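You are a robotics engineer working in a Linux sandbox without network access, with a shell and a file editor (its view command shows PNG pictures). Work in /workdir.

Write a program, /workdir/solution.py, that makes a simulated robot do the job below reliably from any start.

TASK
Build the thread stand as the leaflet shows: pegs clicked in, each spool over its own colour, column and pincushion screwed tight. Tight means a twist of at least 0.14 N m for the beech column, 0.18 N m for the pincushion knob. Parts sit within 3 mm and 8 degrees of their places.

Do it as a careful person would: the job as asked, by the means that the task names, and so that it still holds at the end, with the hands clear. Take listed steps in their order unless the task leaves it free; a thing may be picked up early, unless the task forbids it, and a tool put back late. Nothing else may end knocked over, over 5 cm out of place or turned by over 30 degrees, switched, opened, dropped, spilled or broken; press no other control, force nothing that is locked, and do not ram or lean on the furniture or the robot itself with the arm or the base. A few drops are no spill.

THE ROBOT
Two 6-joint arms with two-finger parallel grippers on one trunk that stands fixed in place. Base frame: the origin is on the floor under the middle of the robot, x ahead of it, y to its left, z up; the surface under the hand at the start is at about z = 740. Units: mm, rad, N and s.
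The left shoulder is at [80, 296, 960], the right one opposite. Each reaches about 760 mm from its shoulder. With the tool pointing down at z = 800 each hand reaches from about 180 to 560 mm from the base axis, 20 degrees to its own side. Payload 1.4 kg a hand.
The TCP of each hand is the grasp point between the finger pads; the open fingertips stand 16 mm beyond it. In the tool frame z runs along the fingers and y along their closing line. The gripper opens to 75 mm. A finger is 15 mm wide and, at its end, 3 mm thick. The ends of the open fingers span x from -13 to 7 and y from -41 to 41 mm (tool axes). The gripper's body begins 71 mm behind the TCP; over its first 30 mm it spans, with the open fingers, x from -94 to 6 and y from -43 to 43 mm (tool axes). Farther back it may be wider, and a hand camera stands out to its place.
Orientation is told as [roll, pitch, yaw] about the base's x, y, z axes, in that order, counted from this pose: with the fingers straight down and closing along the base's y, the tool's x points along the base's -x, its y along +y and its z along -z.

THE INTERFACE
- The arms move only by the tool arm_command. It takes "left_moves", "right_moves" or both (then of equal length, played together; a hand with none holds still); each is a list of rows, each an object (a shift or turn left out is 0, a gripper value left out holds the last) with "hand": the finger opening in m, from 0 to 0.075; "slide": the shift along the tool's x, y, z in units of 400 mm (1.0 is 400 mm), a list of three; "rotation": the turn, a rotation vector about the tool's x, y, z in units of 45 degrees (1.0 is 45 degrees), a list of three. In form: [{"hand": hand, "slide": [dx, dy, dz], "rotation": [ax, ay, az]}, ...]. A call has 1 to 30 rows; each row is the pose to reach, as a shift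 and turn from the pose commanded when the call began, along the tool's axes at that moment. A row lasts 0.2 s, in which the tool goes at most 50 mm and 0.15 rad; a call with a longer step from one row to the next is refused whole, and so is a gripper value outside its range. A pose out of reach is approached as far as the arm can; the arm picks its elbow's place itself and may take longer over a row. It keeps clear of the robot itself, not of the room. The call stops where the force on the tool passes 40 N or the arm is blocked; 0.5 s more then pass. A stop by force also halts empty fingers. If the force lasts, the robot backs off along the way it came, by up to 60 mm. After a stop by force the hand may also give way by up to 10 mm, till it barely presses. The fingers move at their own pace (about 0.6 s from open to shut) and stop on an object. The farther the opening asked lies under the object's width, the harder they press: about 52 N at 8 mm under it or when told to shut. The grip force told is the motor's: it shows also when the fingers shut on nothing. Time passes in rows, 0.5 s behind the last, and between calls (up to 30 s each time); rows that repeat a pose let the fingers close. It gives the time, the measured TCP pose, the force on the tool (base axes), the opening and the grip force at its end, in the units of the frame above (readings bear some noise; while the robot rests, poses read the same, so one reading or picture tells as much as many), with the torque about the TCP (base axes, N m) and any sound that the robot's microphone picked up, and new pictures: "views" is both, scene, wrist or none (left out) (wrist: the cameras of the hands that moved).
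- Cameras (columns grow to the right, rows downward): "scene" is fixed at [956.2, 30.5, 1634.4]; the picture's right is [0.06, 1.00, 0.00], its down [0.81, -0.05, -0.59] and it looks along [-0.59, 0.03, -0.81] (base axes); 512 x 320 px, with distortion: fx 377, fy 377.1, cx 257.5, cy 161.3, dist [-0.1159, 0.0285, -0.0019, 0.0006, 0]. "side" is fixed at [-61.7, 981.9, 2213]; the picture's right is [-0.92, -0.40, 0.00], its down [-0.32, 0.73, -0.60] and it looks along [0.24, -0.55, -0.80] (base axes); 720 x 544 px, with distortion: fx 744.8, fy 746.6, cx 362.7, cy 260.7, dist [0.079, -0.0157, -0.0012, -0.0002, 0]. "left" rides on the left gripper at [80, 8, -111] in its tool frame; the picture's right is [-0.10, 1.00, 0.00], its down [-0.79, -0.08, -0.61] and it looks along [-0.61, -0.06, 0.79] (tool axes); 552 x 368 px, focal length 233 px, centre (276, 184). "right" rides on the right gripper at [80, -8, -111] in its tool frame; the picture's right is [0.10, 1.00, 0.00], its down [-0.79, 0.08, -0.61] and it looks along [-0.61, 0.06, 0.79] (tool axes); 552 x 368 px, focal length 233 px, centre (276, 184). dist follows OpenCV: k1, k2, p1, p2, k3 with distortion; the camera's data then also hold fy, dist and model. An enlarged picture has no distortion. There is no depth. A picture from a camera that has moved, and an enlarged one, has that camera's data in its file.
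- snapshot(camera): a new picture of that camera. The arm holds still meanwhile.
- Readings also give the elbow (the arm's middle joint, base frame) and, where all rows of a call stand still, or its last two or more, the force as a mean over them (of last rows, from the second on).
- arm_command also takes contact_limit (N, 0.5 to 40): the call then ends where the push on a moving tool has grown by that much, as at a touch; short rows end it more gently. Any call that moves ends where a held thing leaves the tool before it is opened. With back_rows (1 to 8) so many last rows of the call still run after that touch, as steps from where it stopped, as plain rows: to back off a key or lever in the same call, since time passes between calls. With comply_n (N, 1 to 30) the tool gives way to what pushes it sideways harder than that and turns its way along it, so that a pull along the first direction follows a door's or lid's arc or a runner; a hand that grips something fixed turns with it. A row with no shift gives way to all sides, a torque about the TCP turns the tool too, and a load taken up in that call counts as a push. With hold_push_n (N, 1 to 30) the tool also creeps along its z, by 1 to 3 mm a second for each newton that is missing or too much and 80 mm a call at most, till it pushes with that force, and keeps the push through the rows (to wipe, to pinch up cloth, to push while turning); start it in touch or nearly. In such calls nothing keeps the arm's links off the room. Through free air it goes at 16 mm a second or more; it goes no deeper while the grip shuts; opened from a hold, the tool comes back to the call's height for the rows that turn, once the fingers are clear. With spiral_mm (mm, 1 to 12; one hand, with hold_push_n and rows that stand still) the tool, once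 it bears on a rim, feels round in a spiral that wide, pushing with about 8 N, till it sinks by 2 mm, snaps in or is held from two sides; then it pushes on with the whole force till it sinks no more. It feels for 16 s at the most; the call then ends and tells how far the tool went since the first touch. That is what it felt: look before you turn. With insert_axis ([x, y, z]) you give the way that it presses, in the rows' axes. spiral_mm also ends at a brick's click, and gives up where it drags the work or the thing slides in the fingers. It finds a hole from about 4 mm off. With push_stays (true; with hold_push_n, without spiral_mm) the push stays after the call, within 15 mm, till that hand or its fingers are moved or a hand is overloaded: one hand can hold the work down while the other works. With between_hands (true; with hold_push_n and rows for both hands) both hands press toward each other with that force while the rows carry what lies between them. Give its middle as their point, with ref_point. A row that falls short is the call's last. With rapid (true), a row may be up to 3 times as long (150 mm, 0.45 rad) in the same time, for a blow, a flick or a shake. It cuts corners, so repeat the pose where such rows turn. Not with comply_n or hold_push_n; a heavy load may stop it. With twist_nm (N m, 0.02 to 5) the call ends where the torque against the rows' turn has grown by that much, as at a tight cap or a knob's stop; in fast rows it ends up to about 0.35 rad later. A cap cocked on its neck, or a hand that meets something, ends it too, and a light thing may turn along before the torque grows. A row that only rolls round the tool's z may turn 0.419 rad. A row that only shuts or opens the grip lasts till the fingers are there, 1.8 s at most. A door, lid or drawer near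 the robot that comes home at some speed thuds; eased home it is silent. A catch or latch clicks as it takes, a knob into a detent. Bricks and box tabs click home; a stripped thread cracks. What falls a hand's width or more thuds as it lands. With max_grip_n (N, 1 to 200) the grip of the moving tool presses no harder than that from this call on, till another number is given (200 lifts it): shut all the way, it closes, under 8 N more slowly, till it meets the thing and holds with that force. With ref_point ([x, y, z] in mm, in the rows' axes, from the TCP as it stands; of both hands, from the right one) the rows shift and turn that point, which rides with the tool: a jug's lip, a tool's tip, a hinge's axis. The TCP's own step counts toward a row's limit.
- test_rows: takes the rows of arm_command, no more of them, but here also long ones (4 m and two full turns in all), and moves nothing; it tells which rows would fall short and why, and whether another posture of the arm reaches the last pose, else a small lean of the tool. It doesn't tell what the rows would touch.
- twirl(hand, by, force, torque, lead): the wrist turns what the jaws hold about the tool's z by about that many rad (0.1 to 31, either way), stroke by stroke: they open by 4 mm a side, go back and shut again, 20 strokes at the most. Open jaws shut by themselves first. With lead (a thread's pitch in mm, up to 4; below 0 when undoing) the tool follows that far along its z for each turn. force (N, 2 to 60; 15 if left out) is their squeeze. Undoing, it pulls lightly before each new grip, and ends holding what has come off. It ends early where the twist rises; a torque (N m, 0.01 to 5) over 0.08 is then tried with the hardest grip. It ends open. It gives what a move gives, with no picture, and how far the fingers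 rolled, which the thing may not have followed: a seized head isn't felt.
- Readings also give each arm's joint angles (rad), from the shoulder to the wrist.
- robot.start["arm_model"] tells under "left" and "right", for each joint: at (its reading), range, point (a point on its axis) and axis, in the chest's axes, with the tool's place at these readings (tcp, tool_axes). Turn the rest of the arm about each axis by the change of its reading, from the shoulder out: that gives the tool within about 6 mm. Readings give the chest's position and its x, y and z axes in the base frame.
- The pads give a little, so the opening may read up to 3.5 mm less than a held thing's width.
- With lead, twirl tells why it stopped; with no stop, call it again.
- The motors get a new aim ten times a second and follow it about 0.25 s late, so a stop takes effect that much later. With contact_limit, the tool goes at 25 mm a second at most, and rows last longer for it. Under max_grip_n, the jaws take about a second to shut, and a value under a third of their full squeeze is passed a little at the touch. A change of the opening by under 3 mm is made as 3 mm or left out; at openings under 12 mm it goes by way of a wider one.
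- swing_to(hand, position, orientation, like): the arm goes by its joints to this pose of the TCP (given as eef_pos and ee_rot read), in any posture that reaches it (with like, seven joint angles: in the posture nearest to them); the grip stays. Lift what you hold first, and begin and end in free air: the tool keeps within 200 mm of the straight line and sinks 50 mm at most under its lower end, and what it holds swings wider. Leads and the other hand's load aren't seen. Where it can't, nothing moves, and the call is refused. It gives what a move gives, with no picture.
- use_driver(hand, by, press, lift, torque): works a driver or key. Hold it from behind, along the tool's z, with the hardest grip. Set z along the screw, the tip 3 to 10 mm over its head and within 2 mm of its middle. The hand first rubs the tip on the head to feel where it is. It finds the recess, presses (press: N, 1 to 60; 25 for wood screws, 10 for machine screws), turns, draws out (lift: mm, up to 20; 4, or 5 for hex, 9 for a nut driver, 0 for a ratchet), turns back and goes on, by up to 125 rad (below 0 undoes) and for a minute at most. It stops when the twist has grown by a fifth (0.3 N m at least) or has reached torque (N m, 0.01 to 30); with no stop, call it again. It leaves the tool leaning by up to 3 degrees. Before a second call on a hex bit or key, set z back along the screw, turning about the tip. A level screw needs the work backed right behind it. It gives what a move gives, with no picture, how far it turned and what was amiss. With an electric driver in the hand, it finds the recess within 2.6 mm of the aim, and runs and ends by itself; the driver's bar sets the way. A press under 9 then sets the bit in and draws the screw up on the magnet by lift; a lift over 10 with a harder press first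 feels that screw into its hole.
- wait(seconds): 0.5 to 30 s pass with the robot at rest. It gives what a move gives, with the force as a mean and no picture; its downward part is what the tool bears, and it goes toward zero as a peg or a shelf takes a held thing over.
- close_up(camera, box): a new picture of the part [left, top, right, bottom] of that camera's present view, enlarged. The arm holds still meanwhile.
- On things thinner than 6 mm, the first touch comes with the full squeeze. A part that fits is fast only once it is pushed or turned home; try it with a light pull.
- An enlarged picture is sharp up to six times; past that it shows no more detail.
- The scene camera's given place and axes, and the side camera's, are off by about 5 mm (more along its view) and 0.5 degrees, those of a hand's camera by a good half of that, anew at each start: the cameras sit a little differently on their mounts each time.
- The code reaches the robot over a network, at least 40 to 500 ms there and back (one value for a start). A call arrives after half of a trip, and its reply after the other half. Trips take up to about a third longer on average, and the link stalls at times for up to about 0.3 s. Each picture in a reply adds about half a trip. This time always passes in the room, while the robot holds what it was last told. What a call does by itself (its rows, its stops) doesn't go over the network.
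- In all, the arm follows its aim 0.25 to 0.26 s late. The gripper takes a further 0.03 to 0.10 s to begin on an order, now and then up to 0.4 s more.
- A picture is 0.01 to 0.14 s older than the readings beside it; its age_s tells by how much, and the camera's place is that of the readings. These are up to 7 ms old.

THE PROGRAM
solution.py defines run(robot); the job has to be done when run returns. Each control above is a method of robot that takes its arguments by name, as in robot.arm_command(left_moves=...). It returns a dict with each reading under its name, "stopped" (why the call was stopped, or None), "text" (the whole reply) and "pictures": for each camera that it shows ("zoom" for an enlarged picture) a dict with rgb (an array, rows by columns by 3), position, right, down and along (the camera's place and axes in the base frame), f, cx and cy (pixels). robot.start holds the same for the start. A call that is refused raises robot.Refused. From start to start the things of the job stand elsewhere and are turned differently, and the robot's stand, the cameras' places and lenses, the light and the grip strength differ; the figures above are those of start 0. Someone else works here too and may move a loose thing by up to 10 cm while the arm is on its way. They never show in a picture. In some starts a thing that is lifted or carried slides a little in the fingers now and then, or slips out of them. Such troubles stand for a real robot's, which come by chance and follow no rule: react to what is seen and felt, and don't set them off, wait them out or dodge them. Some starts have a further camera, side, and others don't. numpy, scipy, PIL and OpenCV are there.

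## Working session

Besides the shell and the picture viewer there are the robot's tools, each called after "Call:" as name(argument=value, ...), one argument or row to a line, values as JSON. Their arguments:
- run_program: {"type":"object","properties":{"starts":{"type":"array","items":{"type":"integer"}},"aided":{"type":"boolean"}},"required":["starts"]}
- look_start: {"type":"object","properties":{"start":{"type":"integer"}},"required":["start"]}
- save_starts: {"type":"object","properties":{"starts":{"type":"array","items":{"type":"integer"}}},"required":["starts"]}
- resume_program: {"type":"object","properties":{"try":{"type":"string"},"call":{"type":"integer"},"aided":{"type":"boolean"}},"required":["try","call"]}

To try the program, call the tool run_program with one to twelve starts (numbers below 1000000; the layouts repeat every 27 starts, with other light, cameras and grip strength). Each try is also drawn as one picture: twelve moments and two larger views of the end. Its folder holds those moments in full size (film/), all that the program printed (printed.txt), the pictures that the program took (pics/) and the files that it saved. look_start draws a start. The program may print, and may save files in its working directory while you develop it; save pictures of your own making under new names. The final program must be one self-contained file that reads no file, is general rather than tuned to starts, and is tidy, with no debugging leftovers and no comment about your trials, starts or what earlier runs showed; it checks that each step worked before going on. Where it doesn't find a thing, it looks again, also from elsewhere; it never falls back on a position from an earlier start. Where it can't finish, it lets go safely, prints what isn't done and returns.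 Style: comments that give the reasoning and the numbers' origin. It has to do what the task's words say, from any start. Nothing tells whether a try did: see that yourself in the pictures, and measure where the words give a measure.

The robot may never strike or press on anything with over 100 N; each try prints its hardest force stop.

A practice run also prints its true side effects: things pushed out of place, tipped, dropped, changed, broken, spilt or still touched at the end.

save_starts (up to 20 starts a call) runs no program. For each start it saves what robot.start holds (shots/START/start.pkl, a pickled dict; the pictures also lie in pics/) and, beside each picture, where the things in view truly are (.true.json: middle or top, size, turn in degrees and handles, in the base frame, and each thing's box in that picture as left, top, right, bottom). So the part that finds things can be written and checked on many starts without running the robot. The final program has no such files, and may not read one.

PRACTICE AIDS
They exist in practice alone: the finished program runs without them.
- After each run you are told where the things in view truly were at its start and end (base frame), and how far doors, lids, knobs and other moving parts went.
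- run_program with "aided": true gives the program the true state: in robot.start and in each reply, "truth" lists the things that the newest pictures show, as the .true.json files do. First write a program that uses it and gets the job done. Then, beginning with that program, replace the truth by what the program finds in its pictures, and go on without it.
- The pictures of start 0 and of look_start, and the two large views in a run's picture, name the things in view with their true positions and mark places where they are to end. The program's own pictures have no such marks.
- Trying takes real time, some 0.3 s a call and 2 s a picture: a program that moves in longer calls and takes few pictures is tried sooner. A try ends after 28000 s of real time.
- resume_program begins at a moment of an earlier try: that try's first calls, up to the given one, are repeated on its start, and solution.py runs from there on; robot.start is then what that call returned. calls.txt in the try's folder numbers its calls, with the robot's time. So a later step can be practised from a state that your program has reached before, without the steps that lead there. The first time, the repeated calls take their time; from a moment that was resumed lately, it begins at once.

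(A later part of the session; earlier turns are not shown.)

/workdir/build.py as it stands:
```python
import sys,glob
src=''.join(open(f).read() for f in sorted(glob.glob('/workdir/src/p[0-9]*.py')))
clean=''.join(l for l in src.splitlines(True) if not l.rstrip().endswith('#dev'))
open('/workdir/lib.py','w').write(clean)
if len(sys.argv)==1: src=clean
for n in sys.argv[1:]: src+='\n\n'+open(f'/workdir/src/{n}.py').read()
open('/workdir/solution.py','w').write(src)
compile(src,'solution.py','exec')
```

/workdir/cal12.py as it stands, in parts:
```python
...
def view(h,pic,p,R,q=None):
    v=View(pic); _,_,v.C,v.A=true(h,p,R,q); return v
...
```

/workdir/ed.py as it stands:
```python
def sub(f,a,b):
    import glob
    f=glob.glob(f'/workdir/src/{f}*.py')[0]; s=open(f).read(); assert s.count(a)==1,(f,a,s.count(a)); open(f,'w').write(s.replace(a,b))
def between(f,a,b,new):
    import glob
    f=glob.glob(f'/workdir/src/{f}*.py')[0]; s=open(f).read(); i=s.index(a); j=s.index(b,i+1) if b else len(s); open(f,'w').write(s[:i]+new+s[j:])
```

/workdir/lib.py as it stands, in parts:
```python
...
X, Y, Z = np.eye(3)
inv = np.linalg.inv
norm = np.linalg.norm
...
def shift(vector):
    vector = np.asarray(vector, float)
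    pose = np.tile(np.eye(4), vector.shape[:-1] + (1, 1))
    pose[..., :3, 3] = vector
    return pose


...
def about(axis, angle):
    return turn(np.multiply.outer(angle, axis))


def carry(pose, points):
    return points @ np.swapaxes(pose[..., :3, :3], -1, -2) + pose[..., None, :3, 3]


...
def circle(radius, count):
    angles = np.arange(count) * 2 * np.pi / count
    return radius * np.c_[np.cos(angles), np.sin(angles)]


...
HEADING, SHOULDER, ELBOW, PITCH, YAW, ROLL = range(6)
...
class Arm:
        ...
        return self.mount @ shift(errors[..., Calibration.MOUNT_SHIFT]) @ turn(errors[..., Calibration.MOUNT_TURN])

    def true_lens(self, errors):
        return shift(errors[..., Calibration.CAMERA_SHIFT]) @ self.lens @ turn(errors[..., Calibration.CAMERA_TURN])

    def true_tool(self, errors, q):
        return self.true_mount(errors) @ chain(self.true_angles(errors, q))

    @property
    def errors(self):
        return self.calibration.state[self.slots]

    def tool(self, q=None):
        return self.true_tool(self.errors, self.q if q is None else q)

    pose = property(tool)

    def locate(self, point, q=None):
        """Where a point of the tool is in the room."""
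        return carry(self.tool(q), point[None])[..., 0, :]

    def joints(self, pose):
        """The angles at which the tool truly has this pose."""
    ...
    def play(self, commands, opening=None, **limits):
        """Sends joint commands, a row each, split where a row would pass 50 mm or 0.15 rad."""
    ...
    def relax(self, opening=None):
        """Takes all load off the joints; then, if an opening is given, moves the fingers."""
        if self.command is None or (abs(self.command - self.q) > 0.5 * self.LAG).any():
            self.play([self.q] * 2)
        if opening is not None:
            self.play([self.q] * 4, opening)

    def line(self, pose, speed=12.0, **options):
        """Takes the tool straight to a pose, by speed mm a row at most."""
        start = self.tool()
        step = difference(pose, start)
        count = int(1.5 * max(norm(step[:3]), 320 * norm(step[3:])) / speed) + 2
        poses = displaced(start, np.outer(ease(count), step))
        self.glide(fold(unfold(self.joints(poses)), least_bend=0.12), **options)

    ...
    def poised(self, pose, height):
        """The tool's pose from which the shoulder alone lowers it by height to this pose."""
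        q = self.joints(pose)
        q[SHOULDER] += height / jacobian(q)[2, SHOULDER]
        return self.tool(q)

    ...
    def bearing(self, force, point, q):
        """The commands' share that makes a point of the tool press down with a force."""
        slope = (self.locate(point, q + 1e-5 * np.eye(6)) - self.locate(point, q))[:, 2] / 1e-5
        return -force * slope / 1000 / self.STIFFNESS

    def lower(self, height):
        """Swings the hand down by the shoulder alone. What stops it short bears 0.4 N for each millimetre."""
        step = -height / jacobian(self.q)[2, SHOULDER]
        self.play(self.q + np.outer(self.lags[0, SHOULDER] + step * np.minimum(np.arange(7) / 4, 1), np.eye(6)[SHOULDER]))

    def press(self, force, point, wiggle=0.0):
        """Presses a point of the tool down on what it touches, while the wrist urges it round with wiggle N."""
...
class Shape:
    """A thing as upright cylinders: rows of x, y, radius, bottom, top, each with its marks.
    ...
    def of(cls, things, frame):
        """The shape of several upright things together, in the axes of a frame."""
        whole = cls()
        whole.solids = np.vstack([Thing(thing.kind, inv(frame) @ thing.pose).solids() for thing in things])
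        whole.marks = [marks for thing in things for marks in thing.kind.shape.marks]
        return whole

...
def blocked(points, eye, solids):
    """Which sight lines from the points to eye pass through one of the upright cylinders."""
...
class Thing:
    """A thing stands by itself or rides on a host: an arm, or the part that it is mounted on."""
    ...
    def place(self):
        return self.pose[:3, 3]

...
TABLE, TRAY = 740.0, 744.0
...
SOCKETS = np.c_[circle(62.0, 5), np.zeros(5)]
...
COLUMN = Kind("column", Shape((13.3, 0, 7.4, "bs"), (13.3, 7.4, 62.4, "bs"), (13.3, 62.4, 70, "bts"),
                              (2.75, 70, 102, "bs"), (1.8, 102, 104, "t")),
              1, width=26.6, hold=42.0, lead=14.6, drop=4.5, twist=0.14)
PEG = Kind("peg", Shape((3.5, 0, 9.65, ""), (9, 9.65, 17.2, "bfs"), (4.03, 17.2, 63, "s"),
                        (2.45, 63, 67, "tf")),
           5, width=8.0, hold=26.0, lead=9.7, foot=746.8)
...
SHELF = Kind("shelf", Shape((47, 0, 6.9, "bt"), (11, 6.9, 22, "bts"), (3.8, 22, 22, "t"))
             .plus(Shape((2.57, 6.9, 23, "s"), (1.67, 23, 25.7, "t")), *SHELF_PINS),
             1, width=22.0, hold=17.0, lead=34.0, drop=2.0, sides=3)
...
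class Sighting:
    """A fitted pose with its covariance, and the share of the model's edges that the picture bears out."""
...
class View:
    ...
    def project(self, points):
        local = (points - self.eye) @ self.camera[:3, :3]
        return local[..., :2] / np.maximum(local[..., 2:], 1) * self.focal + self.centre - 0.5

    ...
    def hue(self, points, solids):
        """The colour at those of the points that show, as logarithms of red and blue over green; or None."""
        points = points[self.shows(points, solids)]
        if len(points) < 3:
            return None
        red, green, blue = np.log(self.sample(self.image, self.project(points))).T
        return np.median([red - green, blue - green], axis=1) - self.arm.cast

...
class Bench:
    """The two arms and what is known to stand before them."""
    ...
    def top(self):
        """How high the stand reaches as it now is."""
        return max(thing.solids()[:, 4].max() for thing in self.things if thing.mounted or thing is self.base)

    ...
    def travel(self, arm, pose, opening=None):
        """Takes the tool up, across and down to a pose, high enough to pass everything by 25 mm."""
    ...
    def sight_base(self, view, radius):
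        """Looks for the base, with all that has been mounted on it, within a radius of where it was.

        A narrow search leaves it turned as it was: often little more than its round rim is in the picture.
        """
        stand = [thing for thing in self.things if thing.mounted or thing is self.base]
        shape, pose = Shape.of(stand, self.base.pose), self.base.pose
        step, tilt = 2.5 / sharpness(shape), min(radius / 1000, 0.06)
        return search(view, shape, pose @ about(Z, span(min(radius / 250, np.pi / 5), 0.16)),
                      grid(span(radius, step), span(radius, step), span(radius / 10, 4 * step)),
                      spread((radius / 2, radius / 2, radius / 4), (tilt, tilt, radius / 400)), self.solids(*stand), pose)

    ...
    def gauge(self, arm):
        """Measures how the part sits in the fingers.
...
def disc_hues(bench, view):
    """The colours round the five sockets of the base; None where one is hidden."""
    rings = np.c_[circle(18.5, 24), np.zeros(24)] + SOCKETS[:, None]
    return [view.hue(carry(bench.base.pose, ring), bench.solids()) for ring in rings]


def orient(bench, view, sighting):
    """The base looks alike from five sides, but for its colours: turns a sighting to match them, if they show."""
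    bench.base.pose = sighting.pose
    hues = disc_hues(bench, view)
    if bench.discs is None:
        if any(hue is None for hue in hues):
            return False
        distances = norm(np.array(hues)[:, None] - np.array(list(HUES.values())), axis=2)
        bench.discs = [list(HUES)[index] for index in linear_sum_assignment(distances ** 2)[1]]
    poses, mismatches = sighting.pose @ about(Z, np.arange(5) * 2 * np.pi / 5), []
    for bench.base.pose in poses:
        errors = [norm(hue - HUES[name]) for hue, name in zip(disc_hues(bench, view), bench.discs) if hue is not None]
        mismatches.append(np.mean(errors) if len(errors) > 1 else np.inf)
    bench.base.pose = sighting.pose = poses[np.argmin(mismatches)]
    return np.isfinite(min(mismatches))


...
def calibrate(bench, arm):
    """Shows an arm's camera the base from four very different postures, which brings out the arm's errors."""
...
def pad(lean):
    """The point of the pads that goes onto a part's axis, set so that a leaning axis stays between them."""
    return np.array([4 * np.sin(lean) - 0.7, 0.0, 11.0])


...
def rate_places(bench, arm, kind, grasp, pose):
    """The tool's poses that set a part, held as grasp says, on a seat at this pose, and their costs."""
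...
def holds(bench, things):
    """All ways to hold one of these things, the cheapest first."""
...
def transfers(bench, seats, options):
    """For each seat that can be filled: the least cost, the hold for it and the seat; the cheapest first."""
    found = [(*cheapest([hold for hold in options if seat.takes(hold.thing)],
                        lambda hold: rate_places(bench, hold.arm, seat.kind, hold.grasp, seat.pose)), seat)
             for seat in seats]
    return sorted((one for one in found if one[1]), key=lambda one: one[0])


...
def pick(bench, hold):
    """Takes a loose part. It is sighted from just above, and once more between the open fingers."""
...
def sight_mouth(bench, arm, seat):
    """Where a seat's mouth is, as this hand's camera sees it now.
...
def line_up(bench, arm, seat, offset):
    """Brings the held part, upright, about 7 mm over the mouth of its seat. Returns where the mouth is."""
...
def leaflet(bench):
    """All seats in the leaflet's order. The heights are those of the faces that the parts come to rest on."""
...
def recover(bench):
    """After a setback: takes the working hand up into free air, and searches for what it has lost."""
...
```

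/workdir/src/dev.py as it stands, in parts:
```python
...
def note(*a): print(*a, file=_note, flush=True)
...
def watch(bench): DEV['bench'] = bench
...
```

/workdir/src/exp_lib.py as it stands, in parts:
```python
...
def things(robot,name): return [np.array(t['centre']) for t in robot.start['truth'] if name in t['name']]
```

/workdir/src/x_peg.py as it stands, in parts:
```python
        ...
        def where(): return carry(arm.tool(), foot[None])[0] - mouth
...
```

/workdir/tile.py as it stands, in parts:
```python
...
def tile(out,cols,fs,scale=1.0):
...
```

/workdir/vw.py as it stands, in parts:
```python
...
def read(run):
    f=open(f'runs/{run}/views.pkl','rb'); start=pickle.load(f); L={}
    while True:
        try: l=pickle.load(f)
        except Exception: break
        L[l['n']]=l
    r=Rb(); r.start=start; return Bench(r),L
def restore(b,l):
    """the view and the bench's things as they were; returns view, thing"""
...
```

```bash
cd /workdir
cat > e.py <<'EOF'
from ed import *
between('p6','    rings = np.c_[circle(18.5','def orient','''    pose, stand = bench.base.pose, bench.stand
    eye, solids = carry(inv(pose), view.eye[None])[0], Shape.of(stand, pose).solids
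    rings = np.c_[circle(18.5, 24), np.zeros(24)] + SOCKETS[:, None]
    return [view.hue(carry(pose, ring[~blocked(ring, eye, solids)]), bench.solids(*stand)) for ring in rings]


''')
sub('p5','''    @property
    def top(self):''','''    @property
    def stand(self):
        """The base and all that has been mounted on it."""
        return [thing for thing in self.things if thing.mounted or thing is self.base]

    @property
    def top(self):''')
sub('p5','for thing in self.things if thing.mounted or thing is self.base)','for thing in self.stand)')
sub('p5','''        stand = [thing for thing in self.things if thing.mounted or thing is self.base]
        shape, pose = Shape.of(stand, self.base.pose), self.base.pose''','''        shape, pose = Shape.of(self.stand, self.base.pose), self.base.pose''')
sub('p5','self.solids(*stand), pose)','self.solids(*self.stand), pose)')
EOF
python3 e.py && python3 build.py && cat > o1.py <<'EOF'
from vw import *
for n in (2,3,4,5,6,7,8,9,12,18):
    b,L=read(f'021_start{n}'); v,t=restore(b,L[1]); s=Sighting(L[1]['pose'],None,1,1); print(n,round(L[1]['support'],2),orient(b,v,s),b.discs)
EOF
python3 o1.py
cat > src/x_touch.py <<'EOF'
def setup(robot):
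    robot = spy(robot); bench = Bench(robot); watch(bench); arm = bench.arms[0]
    calibrate(bench, arm); T = robot.start['truth']
    off = bench.base.place - [t for t in T if 'base' in t['name']][0]['centre']
    for t in T:
        for name, kind in (('peg', PEG), ('column', COLUMN), ('shelf', SHELF)):
            if name in t['name']: bench.things.append(Thing(kind, shift([*(t['centre'] + off)[:2], kind.foot])))
    bench.leaflet = bench.base.place[0] + 190; bench.floor = TRAY + 60
    seats = [s for s in leaflet(bench) if s.kind is PEG]
    options = [h for h in holds(bench, [t for t in bench.things if t.kind is PEG]) if h.arm is arm]
    _, hold, seat = transfers(bench, seats, options)[0]
    pick(bench, hold); bench.gauge(arm)
    return robot, bench, arm, seat, hold

def approach(bench, arm, seat):
    tools, cost = rate_places(bench, arm, PEG, arm.held.own, seat.pose)
    bench.travel(arm, arm.poised(shift(PEG.lead * Z) @ tools[cost.argmin()], 20))

def measure(bench, arm, seat):
    bench.gauge(arm); mouth = sight_mouth(bench, arm, seat)
    R = about(Z, np.arctan2(arm.pose[1, 0], arm.pose[0, 0]))[:3, :3]
    e = arm.held.place - mouth; ray = arm.held.place - (arm.pose @ arm.true_lens(arm.errors))[:3, 3]
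    return e @ R, (e - ray * (e[2] + 0.4) / ray[2]) @ R, R

def urge(arm, foot, forces, down):
    """rows of lateral forces in the room"""
    q = arm.q; slope = (arm.locate(foot, q + 1e-5 * np.eye(6)) - arm.locate(foot, q)) / 1e-5
    base = q + arm.bearing(down, foot, q) + arm.lags[0] * np.eye(6)[SHOULDER]; rows = []
    for F in forces:
        tau = slope @ F / 1000 * (0, 0, 0, 1, 1, 0)
        rows.append(base + tau / arm.STIFFNESS + np.where(tau > 0, arm.lags[0], arm.lags[1]) * np.clip(tau / (0.3 * abs(tau).max() + 1e-9), -1, 1))
    arm.play([base, *rows, base, base])

def run(robot):
    robot, bench, arm, seat, hold = setup(robot); peg = arm.held; rng = np.random.default_rng(int(bench.base.place[0]))
    approach(bench, arm, seat); out = open('touch.txt', 'w'); f = lambda v: ' '.join('%.2f' % x for x in v)
    for trial in range(36):
        try:
            offset = rng.uniform(-1.6, 1.6, 2); arm.heard = ''
            mouth = line_up(bench, arm, seat, offset)
            m0, _, R = measure(bench, arm, seat); mouth = carry(seat.pose, PEG.lead * Z[None])[0]
            foot = peg.own[:3, 3]; arc = arm.locate(foot, arm.q + 1e-3 * np.eye(6)[SHOULDER]) - peg.place
            land = m0 - (arc @ R) * m0[2] / arc[2]
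            arm.lower(peg.place[2] - mouth[2] + 5); r1 = (peg.place - mouth) @ R
            m1, c1, R = measure(bench, arm, seat); mouth = carry(seat.pose, PEG.lead * Z[None])[0]
            way = trial % 3
            if way == 0: arm.press(4, foot, wiggle=1.0)
            if way == 1:
                a = np.arange(24) * np.pi / 3; urge(arm, foot, np.c_[np.cos(a), np.sin(a), 0 * a] * np.linspace(0.5, 2.5, 24)[:, None], 2.5)
            if way == 2:
                d = -(R @ c1) * (1, 1, 0); urge(arm, foot, np.outer(np.linspace(0.2, 2.5, 12), d / norm(d)), 2.5)
            r2 = (peg.place - mouth) @ R
            m2, c2, R = measure(bench, arm, seat)
            print(trial, way, DEV['n'], f(offset), f(land[:2]), f(r1), f(m1), f(c1[:2]), f(r2), f(m2), f(c2[:2]), file=out, flush=True)
            if 'snap' in arm.heard: break
            arm.relax(); arm.line(shift(12 * Z) @ arm.pose, 6, free=False)
        except Setback as e:
            note('SETBACK', e); recover(bench); approach(bench, arm, seat)
    print('lean', hold.lean)
EOF
python3 build.py dev x_touch
```

```text
2 0.71 True ['blue', 'white', 'red', 'yellow', 'green']
3 0.68 True ['yellow', 'green', 'blue', 'white', 'red']
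4 0.68 True ['green', 'blue', 'white', 'red', 'yellow']
5 0.68 True ['white', 'red', 'yellow', 'green', 'blue']
6 0.77 True ['yellow', 'green', 'blue', 'white', 'red']
7 0.74 True ['white', 'red', 'yellow', 'green', 'blue']
8 0.77 True ['blue', 'white', 'red', 'yellow', 'green']
9 0.68 True ['yellow', 'green', 'blue', 'white', 'red']
12 0.78 True ['green', 'blue', 'white', 'red', 'yellow']
18 0.73 True ['green', 'blue', 'white', 'red', 'yellow']
```

Call:
run_program(
  starts=[12,7,5],
  aided=true,
)

```text
start 12: the program ran to its end; ended at 814 s after 665 calls; force stops 0; side effects: sew peg is still touched; picture: runs/022_start12/film.png
truly, at the start (base frame, mm): thread stand base middle [321.0, -3.0, 760.0], turned -36.0 degrees; cotton spool middle [280.0, -239.0, 764.0], turned -87.0 degrees; cotton spool middle [325.0, -196.0, 764.0], turned -28.0 degrees; cotton spool middle [380.0, -353.0, 764.0], turned -167.0 degrees; cotton spool middle [471.0, -300.0, 764.0], turned -60.0 degrees; cotton spool middle [319.0, -359.0, 764.0], turned 41.0 degrees; bobbin shelf middle [479.0, 259.0, 757.0], turned -70.0 degrees; pink bobbin middle [209.0, -212.0, 750.0], turned 175.0 degrees; pink bobbin middle [339.0, -299.0, 750.0], turned -127.0 degrees; pink bobbin middle [373.0, -247.0, 750.0], turned -168.0 degrees; beech column middle [493.0, 389.0, 796.0], turned -90.0 degrees; spool peg middle [293.0, 393.0, 780.0], turned -90.0 degrees; spool peg middle [294.0, 308.0, 780.0], turned -90.0 degrees; spool peg middle [294.0, 223.0, 780.0], turned -90.0 degrees; spool peg middle [373.0, 353.0, 780.0], turned -90.0 degrees; spool peg middle [374.0, 263.0, 780.0], turned -90.0 degrees
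truly, at the end (base frame, mm): thread stand base middle [321.0, -3.0, 760.0], turned -36.0 degrees; cotton spool middle [280.0, -239.0, 764.0], turned -87.0 degrees; cotton spool middle [325.0, -196.0, 764.0], turned -28.0 degrees; cotton spool middle [380.0, -353.0, 764.0], turned -167.0 degrees; cotton spool middle [471.0, -300.0, 764.0], turned -60.0 degrees; cotton spool middle [319.0, -359.0, 764.0], turned 41.0 degrees; bobbin shelf middle [479.0, 259.0, 757.0], turned -70.0 degrees; pink bobbin middle [209.0, -212.0, 750.0], turned 175.0 degrees; pink bobbin middle [339.0, -299.0, 750.0], turned -127.0 degrees; pink bobbin middle [373.0, -247.0, 750.0], turned -168.0 degrees; beech column middle [493.0, 389.0, 796.0], turned -90.0 degrees; spool peg middle [293.0, 393.0, 780.0], turned -90.0 degrees; spool peg middle [288.0, -57.0, 819.0], turned -162.0 degrees; spool peg middle [294.0, 223.0, 780.0], turned -90.0 degrees; spool peg middle [373.0, 353.0, 780.0], turned -90.0 degrees; spool peg middle [374.0, 263.0, 780.0], turned -90.0 degrees
lean 0.0

start 7: the program ran to its end; ended at 830 s after 747 calls; force stops 0; side effects: sew peg is still touched; picture: runs/022_start7/film.png
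truly, at the start (base frame, mm): thread stand base middle [364.0, 42.0, 760.0], turned 162.0 degrees; cotton spool middle [316.0, -182.0, 764.0], turned -92.0 degrees; cotton spool middle [458.0, -153.0, 764.0], turned -91.0 degrees; cotton spool middle [350.0, -324.0, 764.0], turned -23.0 degrees; cotton spool middle [294.0, -315.0, 764.0], turned 133.0 degrees; cotton spool middle [253.0, -208.0, 764.0], turned 100.0 degrees; bobbin shelf middle [456.0, 309.0, 757.0], turned -72.0 degrees; pink bobbin middle [445.0, -111.0, 750.0], turned -19.0 degrees; pink bobbin middle [376.0, -271.0, 750.0], turned 136.0 degrees; pink bobbin middle [308.0, -251.0, 750.0], turned -13.0 degrees; beech column middle [475.0, 438.0, 796.0], turned -92.0 degrees; spool peg middle [276.0, 450.0, 780.0], turned -92.0 degrees; spool peg middle [273.0, 365.0, 780.0], turned -92.0 degrees; spool peg middle [269.0, 280.0, 780.0], turned -92.0 degrees; spool peg middle [354.0, 407.0, 780.0], turned -92.0 degrees; spool peg middle [351.0, 317.0, 780.0], turned -92.0 degrees
truly, at the end (base frame, mm): thread stand base middle [364.0, 42.0, 760.0], turned 162.0 degrees; cotton spool middle [316.0, -182.0, 764.0], turned -92.0 degrees; cotton spool middle [458.0, -153.0, 764.0], turned -91.0 degrees; cotton spool middle [350.0, -324.0, 764.0], turned -23.0 degrees; cotton spool middle [294.0, -315.0, 764.0], turned 133.0 degrees; cotton spool middle [253.0, -208.0, 764.0], turned 100.0 degrees; bobbin shelf middle [456.0, 309.0, 757.0], turned -72.0 degrees; pink bobbin middle [445.0, -111.0, 750.0], turned -19.0 degrees; pink bobbin middle [376.0, -271.0, 750.0], turned 136.0 degrees; pink bobbin middle [308.0, -251.0, 750.0], turned -13.0 degrees; beech column middle [475.0, 438.0,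 796.0], turned -92.0 degrees; spool peg middle [276.0, 450.0, 780.0], turned -92.0 degrees; spool peg middle [273.0, 365.0, 780.0], turned -92.0 degrees; spool peg middle [269.0, 280.0, 780.0], turned -92.0 degrees; spool peg middle [383.0, 101.0, 822.0], turned -155.0 degrees; spool peg middle [351.0, 317.0, 780.0], turned -92.0 degrees
lean 0.0

start 5: the program ran to its end; ended at 863 s after 705 calls; force stops 0; side effects: sew peg is still touched; picture: runs/022_start5/film.png
truly, at the start (base frame, mm): thread stand base middle [422.0, 17.0, 760.0], turned 168.0 degrees; cotton spool middle [547.0, -296.0, 764.0], turned 139.0 degrees; cotton spool middle [405.0, -127.0, 760.0], turned 122.0 degrees; cotton spool middle [439.0, -379.0, 764.0], turned -35.0 degrees; cotton spool middle [591.0, -361.0, 764.0], turned 129.0 degrees; cotton spool middle [390.0, -310.0, 764.0], turned -77.0 degrees; bobbin shelf middle [596.0, 273.0, 757.0], turned -69.0 degrees; pink bobbin middle [623.0, -52.0, 746.0], turned -4.0 degrees; pink bobbin middle [498.0, -281.0, 750.0], turned -67.0 degrees; pink bobbin middle [532.0, -240.0, 750.0], turned 113.0 degrees; beech column middle [610.0, 403.0, 796.0], turned -89.0 degrees; spool peg middle [410.0, 405.0, 780.0], turned -89.0 degrees; spool peg middle [411.0, 320.0, 780.0], turned -89.0 degrees; spool peg middle [412.0, 235.0, 780.0], turned -89.0 degrees; spool peg middle [490.0, 366.0, 780.0], turned -89.0 degrees; spool peg middle [491.0, 276.0, 780.0], turned -89.0 degrees
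truly, at the end (base frame, mm): thread stand base middle [422.0, 17.0, 760.0], turned 168.0 degrees; cotton spool middle [547.0, -296.0, 764.0], turned 139.0 degrees; cotton spool middle [405.0, -127.0, 760.0], turned 122.0 degrees; cotton spool middle [439.0, -379.0, 764.0], turned -35.0 degrees; cotton spool middle [591.0, -361.0, 764.0], turned 129.0 degrees; cotton spool middle [390.0, -310.0, 764.0], turned -77.0 degrees; bobbin shelf middle [596.0, 273.0, 757.0], turned -69.0 degrees; pink bobbin middle [623.0, -52.0, 746.0], turned -4.0 degrees; pink bobbin middle [498.0, -281.0, 750.0], turned -67.0 degrees; pink bobbin middle [532.0, -240.0, 750.0], turned 113.0 degrees; beech column middle [610.0, 403.0, 796.0], turned -89.0 degrees; spool peg middle [410.0, 405.0, 780.0], turned -89.0 degrees; spool peg middle [411.0, 320.0, 780.0], turned -89.0 degrees; spool peg middle [434.0, 79.0, 817.0], turned -111.0 degrees; spool peg middle [490.0, 366.0, 780.0], turned -89.0 degrees; spool peg middle [491.0, 276.0, 780.0], turned -89.0 degrees
lean 0.0
```

```bash
cd /workdir && cat > t1.py <<'EOF'
import numpy as np, cv2, sys
runs=sys.argv[1:]
im=np.full((len(runs)*330,4*330,3),255,np.uint8); S=36
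def col(z): return (0,170,0) if z<-1.8 else (0,160,255) if z<-1.0 else (0,0,220)
for i,run in enumerate(runs):
    A=np.loadtxt(f'runs/{run}/touch.txt')
    way,off,land,r1,m1,c1,r2,m2,c2=A[:,1],A[:,3:5],A[:,5:7],A[:,7:10],A[:,10:13],A[:,13:15],A[:,15:18],A[:,18:21],A[:,21:23]
    P=lambda j,p:(int(j*330+165+S*p[0]),int(i*330+165-S*p[1]))
    for j in range(4):
        for r in (1,2,3): cv2.circle(im,P(j,(0,0)),r*S,(210,210,210),1)
    for k in range(len(A)):
        cv2.line(im,P(0,land[k]),P(0,m1[k]),(160,160,160),1); cv2.circle(im,P(0,land[k]),3,col(m1[k,2]),-1)
        j=int(way[k])+1; cv2.line(im,P(j,m1[k]),P(j,m2[k]),(160,160,160),1); cv2.circle(im,P(j,m1[k]),4,col(m1[k,2]),1); cv2.circle(im,P(j,m2[k]),3,col(m2[k,2]),-1)
    print(run,'land-off',(land-off).mean(0).round(2),(land-off).std(0).round(2),'m1-land',(m1[:,:2]-land).mean(0).round(2),(m1[:,:2]-land).std(0).round(2))
    print(' z cam',np.sort(m1[:,2]).round(1)); print(' z read-cam',(r1-m1).mean(0).round(2),(r1-m1).std(0).round(2)); print(' z2',np.sort(m2[:,2]).round(1))
cv2.imwrite('v/m.png',im)
EOF
python3 t1.py 022_start12 022_start7 022_start5; grep -c SETBACK runs/022_*/notes.txt
```

```text
022_start12 land-off [-0.13  0.13] [0.31 1.92] m1-land [0.39 0.33] [0.26 0.13]
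 z cam [-2.2 -2.  -1.8 -1.4 -1.4 -1.4 -1.3 -1.2 -1.  -1.  -1.  -1.  -1.  -0.9
 -0.9 -0.9 -0.8 -0.8 -0.7 -0.5 -0.5 -0.5 -0.5 -0.4 -0.4 -0.3 -0.3 -0.3
 -0.2 -0.2 -0.2 -0.2 -0.2 -0.2 -0.1  0. ]
 z read-cam [ 0.22  0.79 -0.34] [0.47 0.79 0.15]
 z2 [-5.4 -5.2 -4.8 -4.8 -4.7 -4.7 -4.5 -4.4 -4.4 -4.  -4.  -3.9 -3.7 -3.5
 -3.5 -3.5 -3.4 -2.4 -2.  -1.6 -1.5 -0.5 -0.4 -0.4 -0.4 -0.3 -0.3 -0.3
 -0.2 -0.2 -0.2 -0.2 -0.2 -0.2 -0.1 -0.1]
022_start7 land-off [-0.09 -0.69] [0.36 1.79] m1-land [1.53 0.05] [0.16 0.05]
 z cam [-2.7 -2.7 -2.6 -2.6 -2.6 -2.6 -2.6 -2.6 -2.6 -2.6 -2.6 -2.6 -2.5 -2.5
 -2.5 -2.4 -2.4 -2.4 -2.4 -2.4 -2.2 -2.2 -2.2 -2.2 -2.1 -2.1 -2.  -2.
 -2.  -1.9 -1.9 -1.9 -1.9 -1.9 -1.7 -1.6]
 z read-cam [ 0.21 -0.24  0.26] [0.23 0.81 0.15]
 z2 [-4.1 -3.7 -2.8 -2.7 -2.6 -2.6 -2.6 -2.6 -2.6 -2.5 -2.5 -2.5 -2.5 -2.5
 -2.5 -2.4 -2.4 -2.4 -2.4 -2.4 -2.4 -2.2 -2.2 -2.2 -2.2 -2.2 -2.1 -2.1
 -1.9 -1.9 -1.9 -1.8 -1.8 -1.7 -1.7 -1.7]
022_start5 land-off [-0.16  0.71] [0.3 1.5] m1-land [0.41 0.14] [0.24 0.06]
 z cam [-2.3 -2.2 -1.8 -1.7 -1.6 -1.5 -1.4 -1.3 -1.3 -1.1 -1.  -1.  -0.8 -0.8
 -0.7 -0.7 -0.7 -0.7 -0.6 -0.6 -0.6 -0.6 -0.5 -0.5 -0.5 -0.5 -0.5 -0.4
 -0.4 -0.3 -0.3 -0.3 -0.2 -0.1 -0.1 -0. ]
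 z read-cam [ 0.05 -0.15 -0.16] [0.33 0.58 0.18]
 z2 [-4.2 -3.9 -3.6 -3.5 -3.5 -3.4 -3.3 -3.3 -3.3 -3.3 -3.2 -3.2 -3.2 -3.1
 -3.1 -3.  -3.  -2.9 -2.9 -2.9 -2.8 -2.8 -2.8 -2.8 -2.6 -2.1 -1.9 -1.8
 -1.3 -0.7 -0.6 -0.5 -0.5 -0.3 -0.  -0. ]
runs/022_start12/notes.txt:0
runs/022_start5/notes.txt:0
runs/022_start7/notes.txt:0
```

View /workdir/v/m.png

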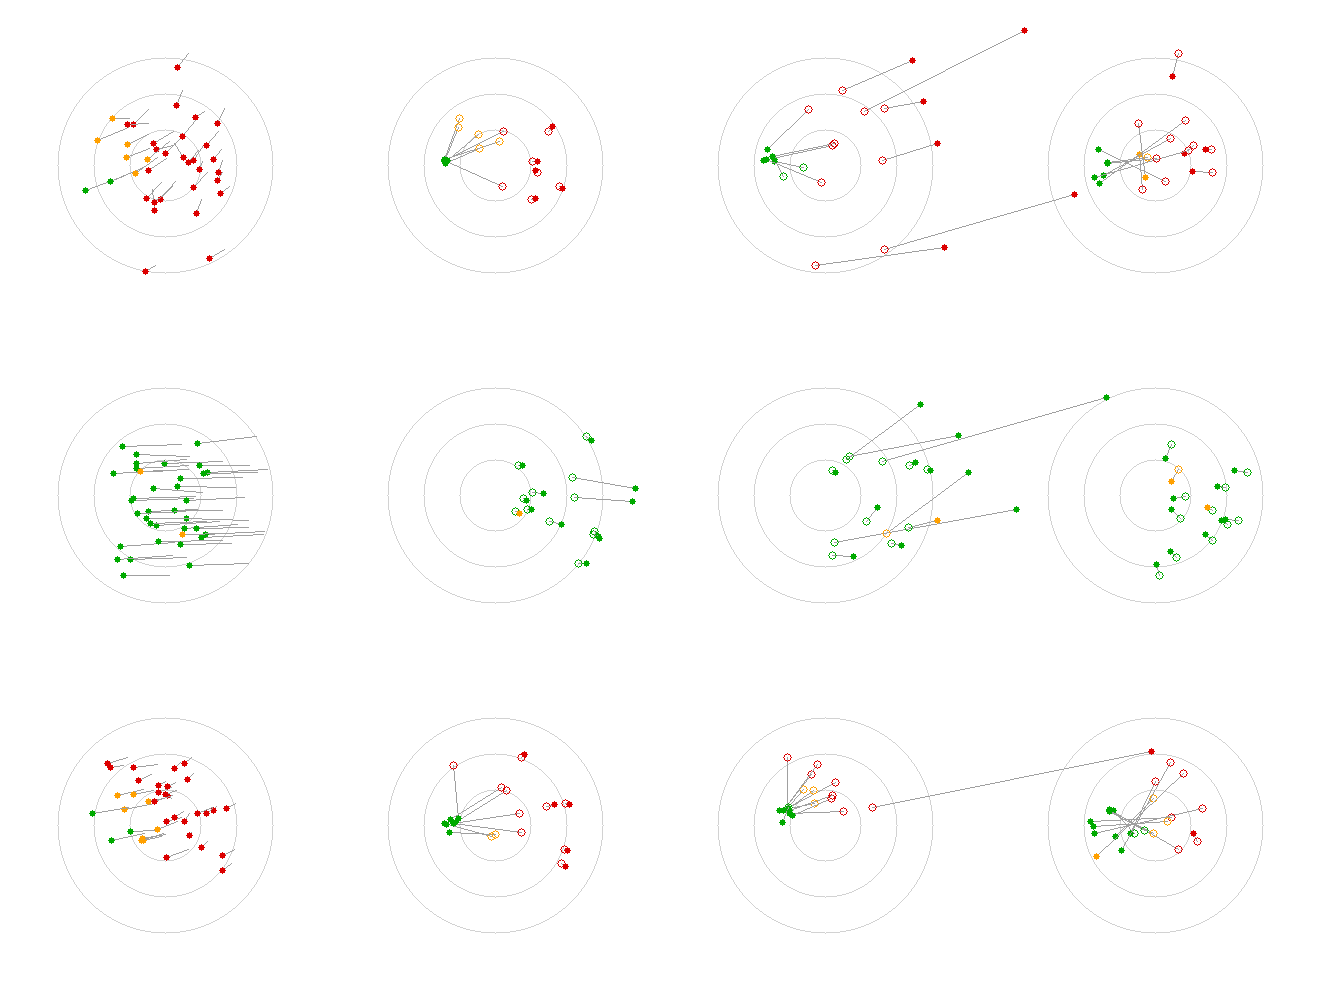

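```bash
cd /workdir && for s in 12 7 5; do grep "spot\|fingers" runs/022_start$s/notes.txt | cut -c1-110; grep "held" runs/022_start$s/notes.txt | grep -v "\[ *-\?0\. *-\?0\. *-\?0\. *\]" | cut -c1-110 | head -5; done; awk '{print $1,$2,$11,$12,$13,"|",$19,$20,$21}' runs/022_start7/touch.txt | head -14; python3 - <<'EOF'
from vw import *
for s in (12,7,5):
    b,L=read(f'022_start{s}'); H=[l for l in L.values() if l['tag']=='held']
    for l in (H[0],H[5],H[-1]):
        v,t=restore(b,l); o=inv(v.tool)@l['pose']; print(s,o[:3,3].round(2),np.degrees(np.arcsin(o[0,2])).round(1),end=' | ')
    print(np.unique([[x for x in l['truth'] if 'peg' in x['name'] and x['centre'][2]>790][0]['centre'][2] for l in H],return_counts=True)[1][:8],min([x for x in l['truth'] if 'peg' in x['name'] and x['centre'][2]>790][0]['centre'][2] for l in H))
print([x for x in H[-1]['truth'] if 'peg' in x['name']][0])
EOF
```

```text
   fingers left 0.95 [[ 0.3 -1.7  0.4]]
   fingers left 0.96 [[ 0.1 -0.  -0. ]]
   fingers left 0.96 [[ 0.   0.  -0.1]]
     #5 spot peg sup 0.69 cov 1.00 [-1.6 -1.1 -2.2] [ 0.   0.1 -2. ] T(294 308 780 y-90 t0)
     #6 spot peg sup 0.80 cov 1.00 [ 0.3  0.1 -0.8] [ 0.  -0.   0.1] T(294 308 780 y-90 t0)
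     #7 held peg sup 0.88 cov 0.37 [-0.2 -0.1 -0.4] [ 0.  -0.4 -0. ] T(295 308 812 y-90 t1)
     #14 held peg sup 0.69 cov 0.37 [0.1 0.  0.1] [-0.   0.2  0. ] T(284 -53 808 y-157 t1)
     #26 held peg sup 0.71 cov 0.37 [-0.   0.  -0.4] [ 0.  -0.4  0.1] T(285 -49 809 y-158 t2)
     #70 held peg sup 0.75 cov 0.37 [0.  0.1 0.1] [-0.   0.1  0.1] T(284 -50 808 y-159 t1)
     #162 held peg sup 0.68 cov 0.36 [-0.1  0.  -0.1] [ 0.  -0.1  0. ] T(285 -56 817 y-160 t1)
   fingers left 0.93 [[-2.   0.8 -1.3]]
   fingers left 0.97 [[ 0.1  0.  -0.1]]
   fingers left 0.93 [[ 0.   0.  -0.1]]
     #6 spot peg sup 0.73 cov 1.00 [6.8 7.3 0.1] [ 0.9 -0.3  0. ] T(354 407 780 y-92 t0)
     #7 spot peg sup 0.67 cov 1.00 [-0.8 -1.5  0.6] [ 0.8 -0.1 -0. ] T(354 407 780 y-92 t0)
     #8 spot peg sup 0.79 cov 1.00 [1.  1.3 1.4] [ 0.6 -0.8  1.1] T(354 407 780 y-92 t0)
     #9 held peg sup 0.64 cov 0.41 [ 0.4 -0.1  0.9] [0.  0.6 0.2] T(356 409 812 y-96 t1)
     #10 held peg sup 0.52 cov 0.42 [ 0.1 -0.1  0.2] [ 0.   0.3 -0.1] T(384 95 833 y-151 t4)
     #80 held peg sup 0.53 cov 0.43 [1.6 0.3 1.6] [-0.   3.1  0.4] T(381 103 809 y-155 t1)
     #82 held peg sup 0.54 cov 0.42 [-1.5 -0.2 -1.5] [-0.1 -2.9 -1. ] T(381 103 821 y-155 t2)
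     #98 held peg sup 0.53 cov 0.42 [-0.2  0.1 -0.2] [ 0.  -0.4  0.2] T(380 103 809 y-155 t0)
   fingers left 0.80 [[ 2.4 -0.7  1.3]]
   fingers left 0.95 [[ 0.2 -0.  -0.1]]
   fingers left 0.92 [[ 0.1 -0.  -0.1]]
     #5 spot peg sup 0.67 cov 1.00 [1.6 2.  0.3] [ 0.3 -0.7  0. ] T(412 235 780 y-89 t0)
     #6 spot peg sup 0.79 cov 1.00 [-0.1  0.5  1. ] [ 0.3 -0.6 -0. ] T(412 235 780 y-89 t0)
     #7 held peg sup 0.78 cov 0.42 [-0.2 -0.1 -0.9] [-0.  -0.9 -0.8] T(412 235 810 y-89 t0)
     #8 held peg sup 0.64 cov 0.42 [0.1 0.  0.3] [ 0.   0.4 -0. ] T(437 70 830 y-114 t2)
     #56 held peg sup 0.69 cov 0.40 [ 1.8  0.1 -2. ] [ 0.   4.  -1.1] T(434 78 816 y-114 t0)
     #58 held peg sup 0.65 cov 0.42 [-1.7 -0.1  1.8] [-0.  -4.1 -0.2] T(434 77 813 y-114 t5)
     #78 held peg sup 0.68 cov 0.43 [ 0.   0.  -0.4] [-0.  -0.3  0. ] T(436 77 816 y-114 t1)
0 0 0.65 0.83 -2.59 | 0.76 0.83 -2.48
1 1 0.25 -1.32 -2.50 | 5.31 -0.39 -2.42
2 2 2.00 -0.82 -2.53 | 1.85 -0.72 -2.35
3 0 2.32 -1.90 -2.45 | 2.54 -1.89 -2.47
4 1 0.69 1.08 -2.61 | 3.71 1.64 -2.45
5 2 0.59 -1.74 -2.54 | 0.44 -1.56 -2.53
6 0 2.14 0.50 -2.55 | 3.89 0.17 -4.06
7 1 2.84 0.72 -2.58 | 2.94 0.67 -2.79
8 2 1.95 0.20 -2.41 | 1.74 0.23 -2.42
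9 0 2.74 -1.10 -2.56 | 2.87 -1.16 -2.51
10 1 1.61 0.92 -2.66 | 7.82 2.71 -2.61
11 2 1.59 -1.25 -2.61 | 1.41 -1.10 -2.51
12 0 2.77 -1.02 -2.58 | 2.90 -1.21 -2.56
13 1 0.21 0.68 -2.58 | 0.29 0.63 -2.61
12 [-2.83 -0.12 37.14] 0.5 | 12 [-2.7  -0.1  37.23] 0.3 | 12 [-2.67  0.02 36.27] 1.0 | [ 9  8  1 10 38  6  3  6] 804.0
7 [-1.77 -0.14 37.6 ] -0.6 | 7 [-1.63 -0.24 37.8 ] -0.9 | 7 [-1.25 -0.06 36.96] -0.5 | [ 9 63  1  8  7 12 22 27] 808.0
5 [-0.61 -0.13 35.92] 1.2 | 5 [-0.47 -0.11 36.18] 0.8 | 5 [-0.37 -0.08 35.28] 1.4 | [ 2 13 13 11 32  2  1  3] 804.0
{'name': 'spool peg', 'centre': [410.0, 405.0, 780.0], 'size': [18.0, 18.0, 67.0], 'yaw': -89.0, 'tilt': 0, 'foot_top_z': [747.0, 814.0]}
```

```bash
cd /workdir && cat > g9.py <<'EOF'
from vw import *
# rectify held views onto the peg's plane of symmetry is not possible edge-on, so draw rings at several heights
ims=[]
for run,k in (('021_start1',60),('021_start1',85),('022_start12',7),('022_start12',6)):
    b,L=read(run); l=L[k]; v,t=restore(b,l); P=l['pose']; sc=14*norm(P[:3,3]-v.eye)/v.focal
    e=carry(inv(P),v.eye[None])[0]; print(k,l['tag'],'angle',np.degrees(np.arctan2(norm(e[:2]),e[2]-10)).round(1))
    im=cv2.resize(np.clip(255*(v.rgb[...,::-1]/255.)**0.7,0,255).astype(np.uint8),None,fx=sc,fy=sc,interpolation=cv2.INTER_CUBIC)
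    for r,z,c in ((9,9.65,(0,255,0)),(9,17.2,(0,255,0)),(3,0,(0,0,255)),(4,1,(0,0,255)),(4,17.2,(255,0,0))):
        for w in v.project(carry(P,np.c_[circle(r,int(r*5)),np.full(int(r*5),z)])): cv2.circle(im,tuple(np.round((w+.5)*sc-.5).astype(int)),1,c,-1)
    x,y=((v.project(carry(P,10*Z[None]))[0]+.5)*sc).astype(int); im=np.pad(im,((300,300),(300,300),(0,0)))
    ims.append(im[y+300-250:y+300+220,x+300-175:x+300+175])
tile('v/m.png',4,ims)
EOF
python3 g9.py
```

```text
60 held angle 54.5
85 held angle 46.5
7 held angle 29.8
6 spot angle 30.0
```

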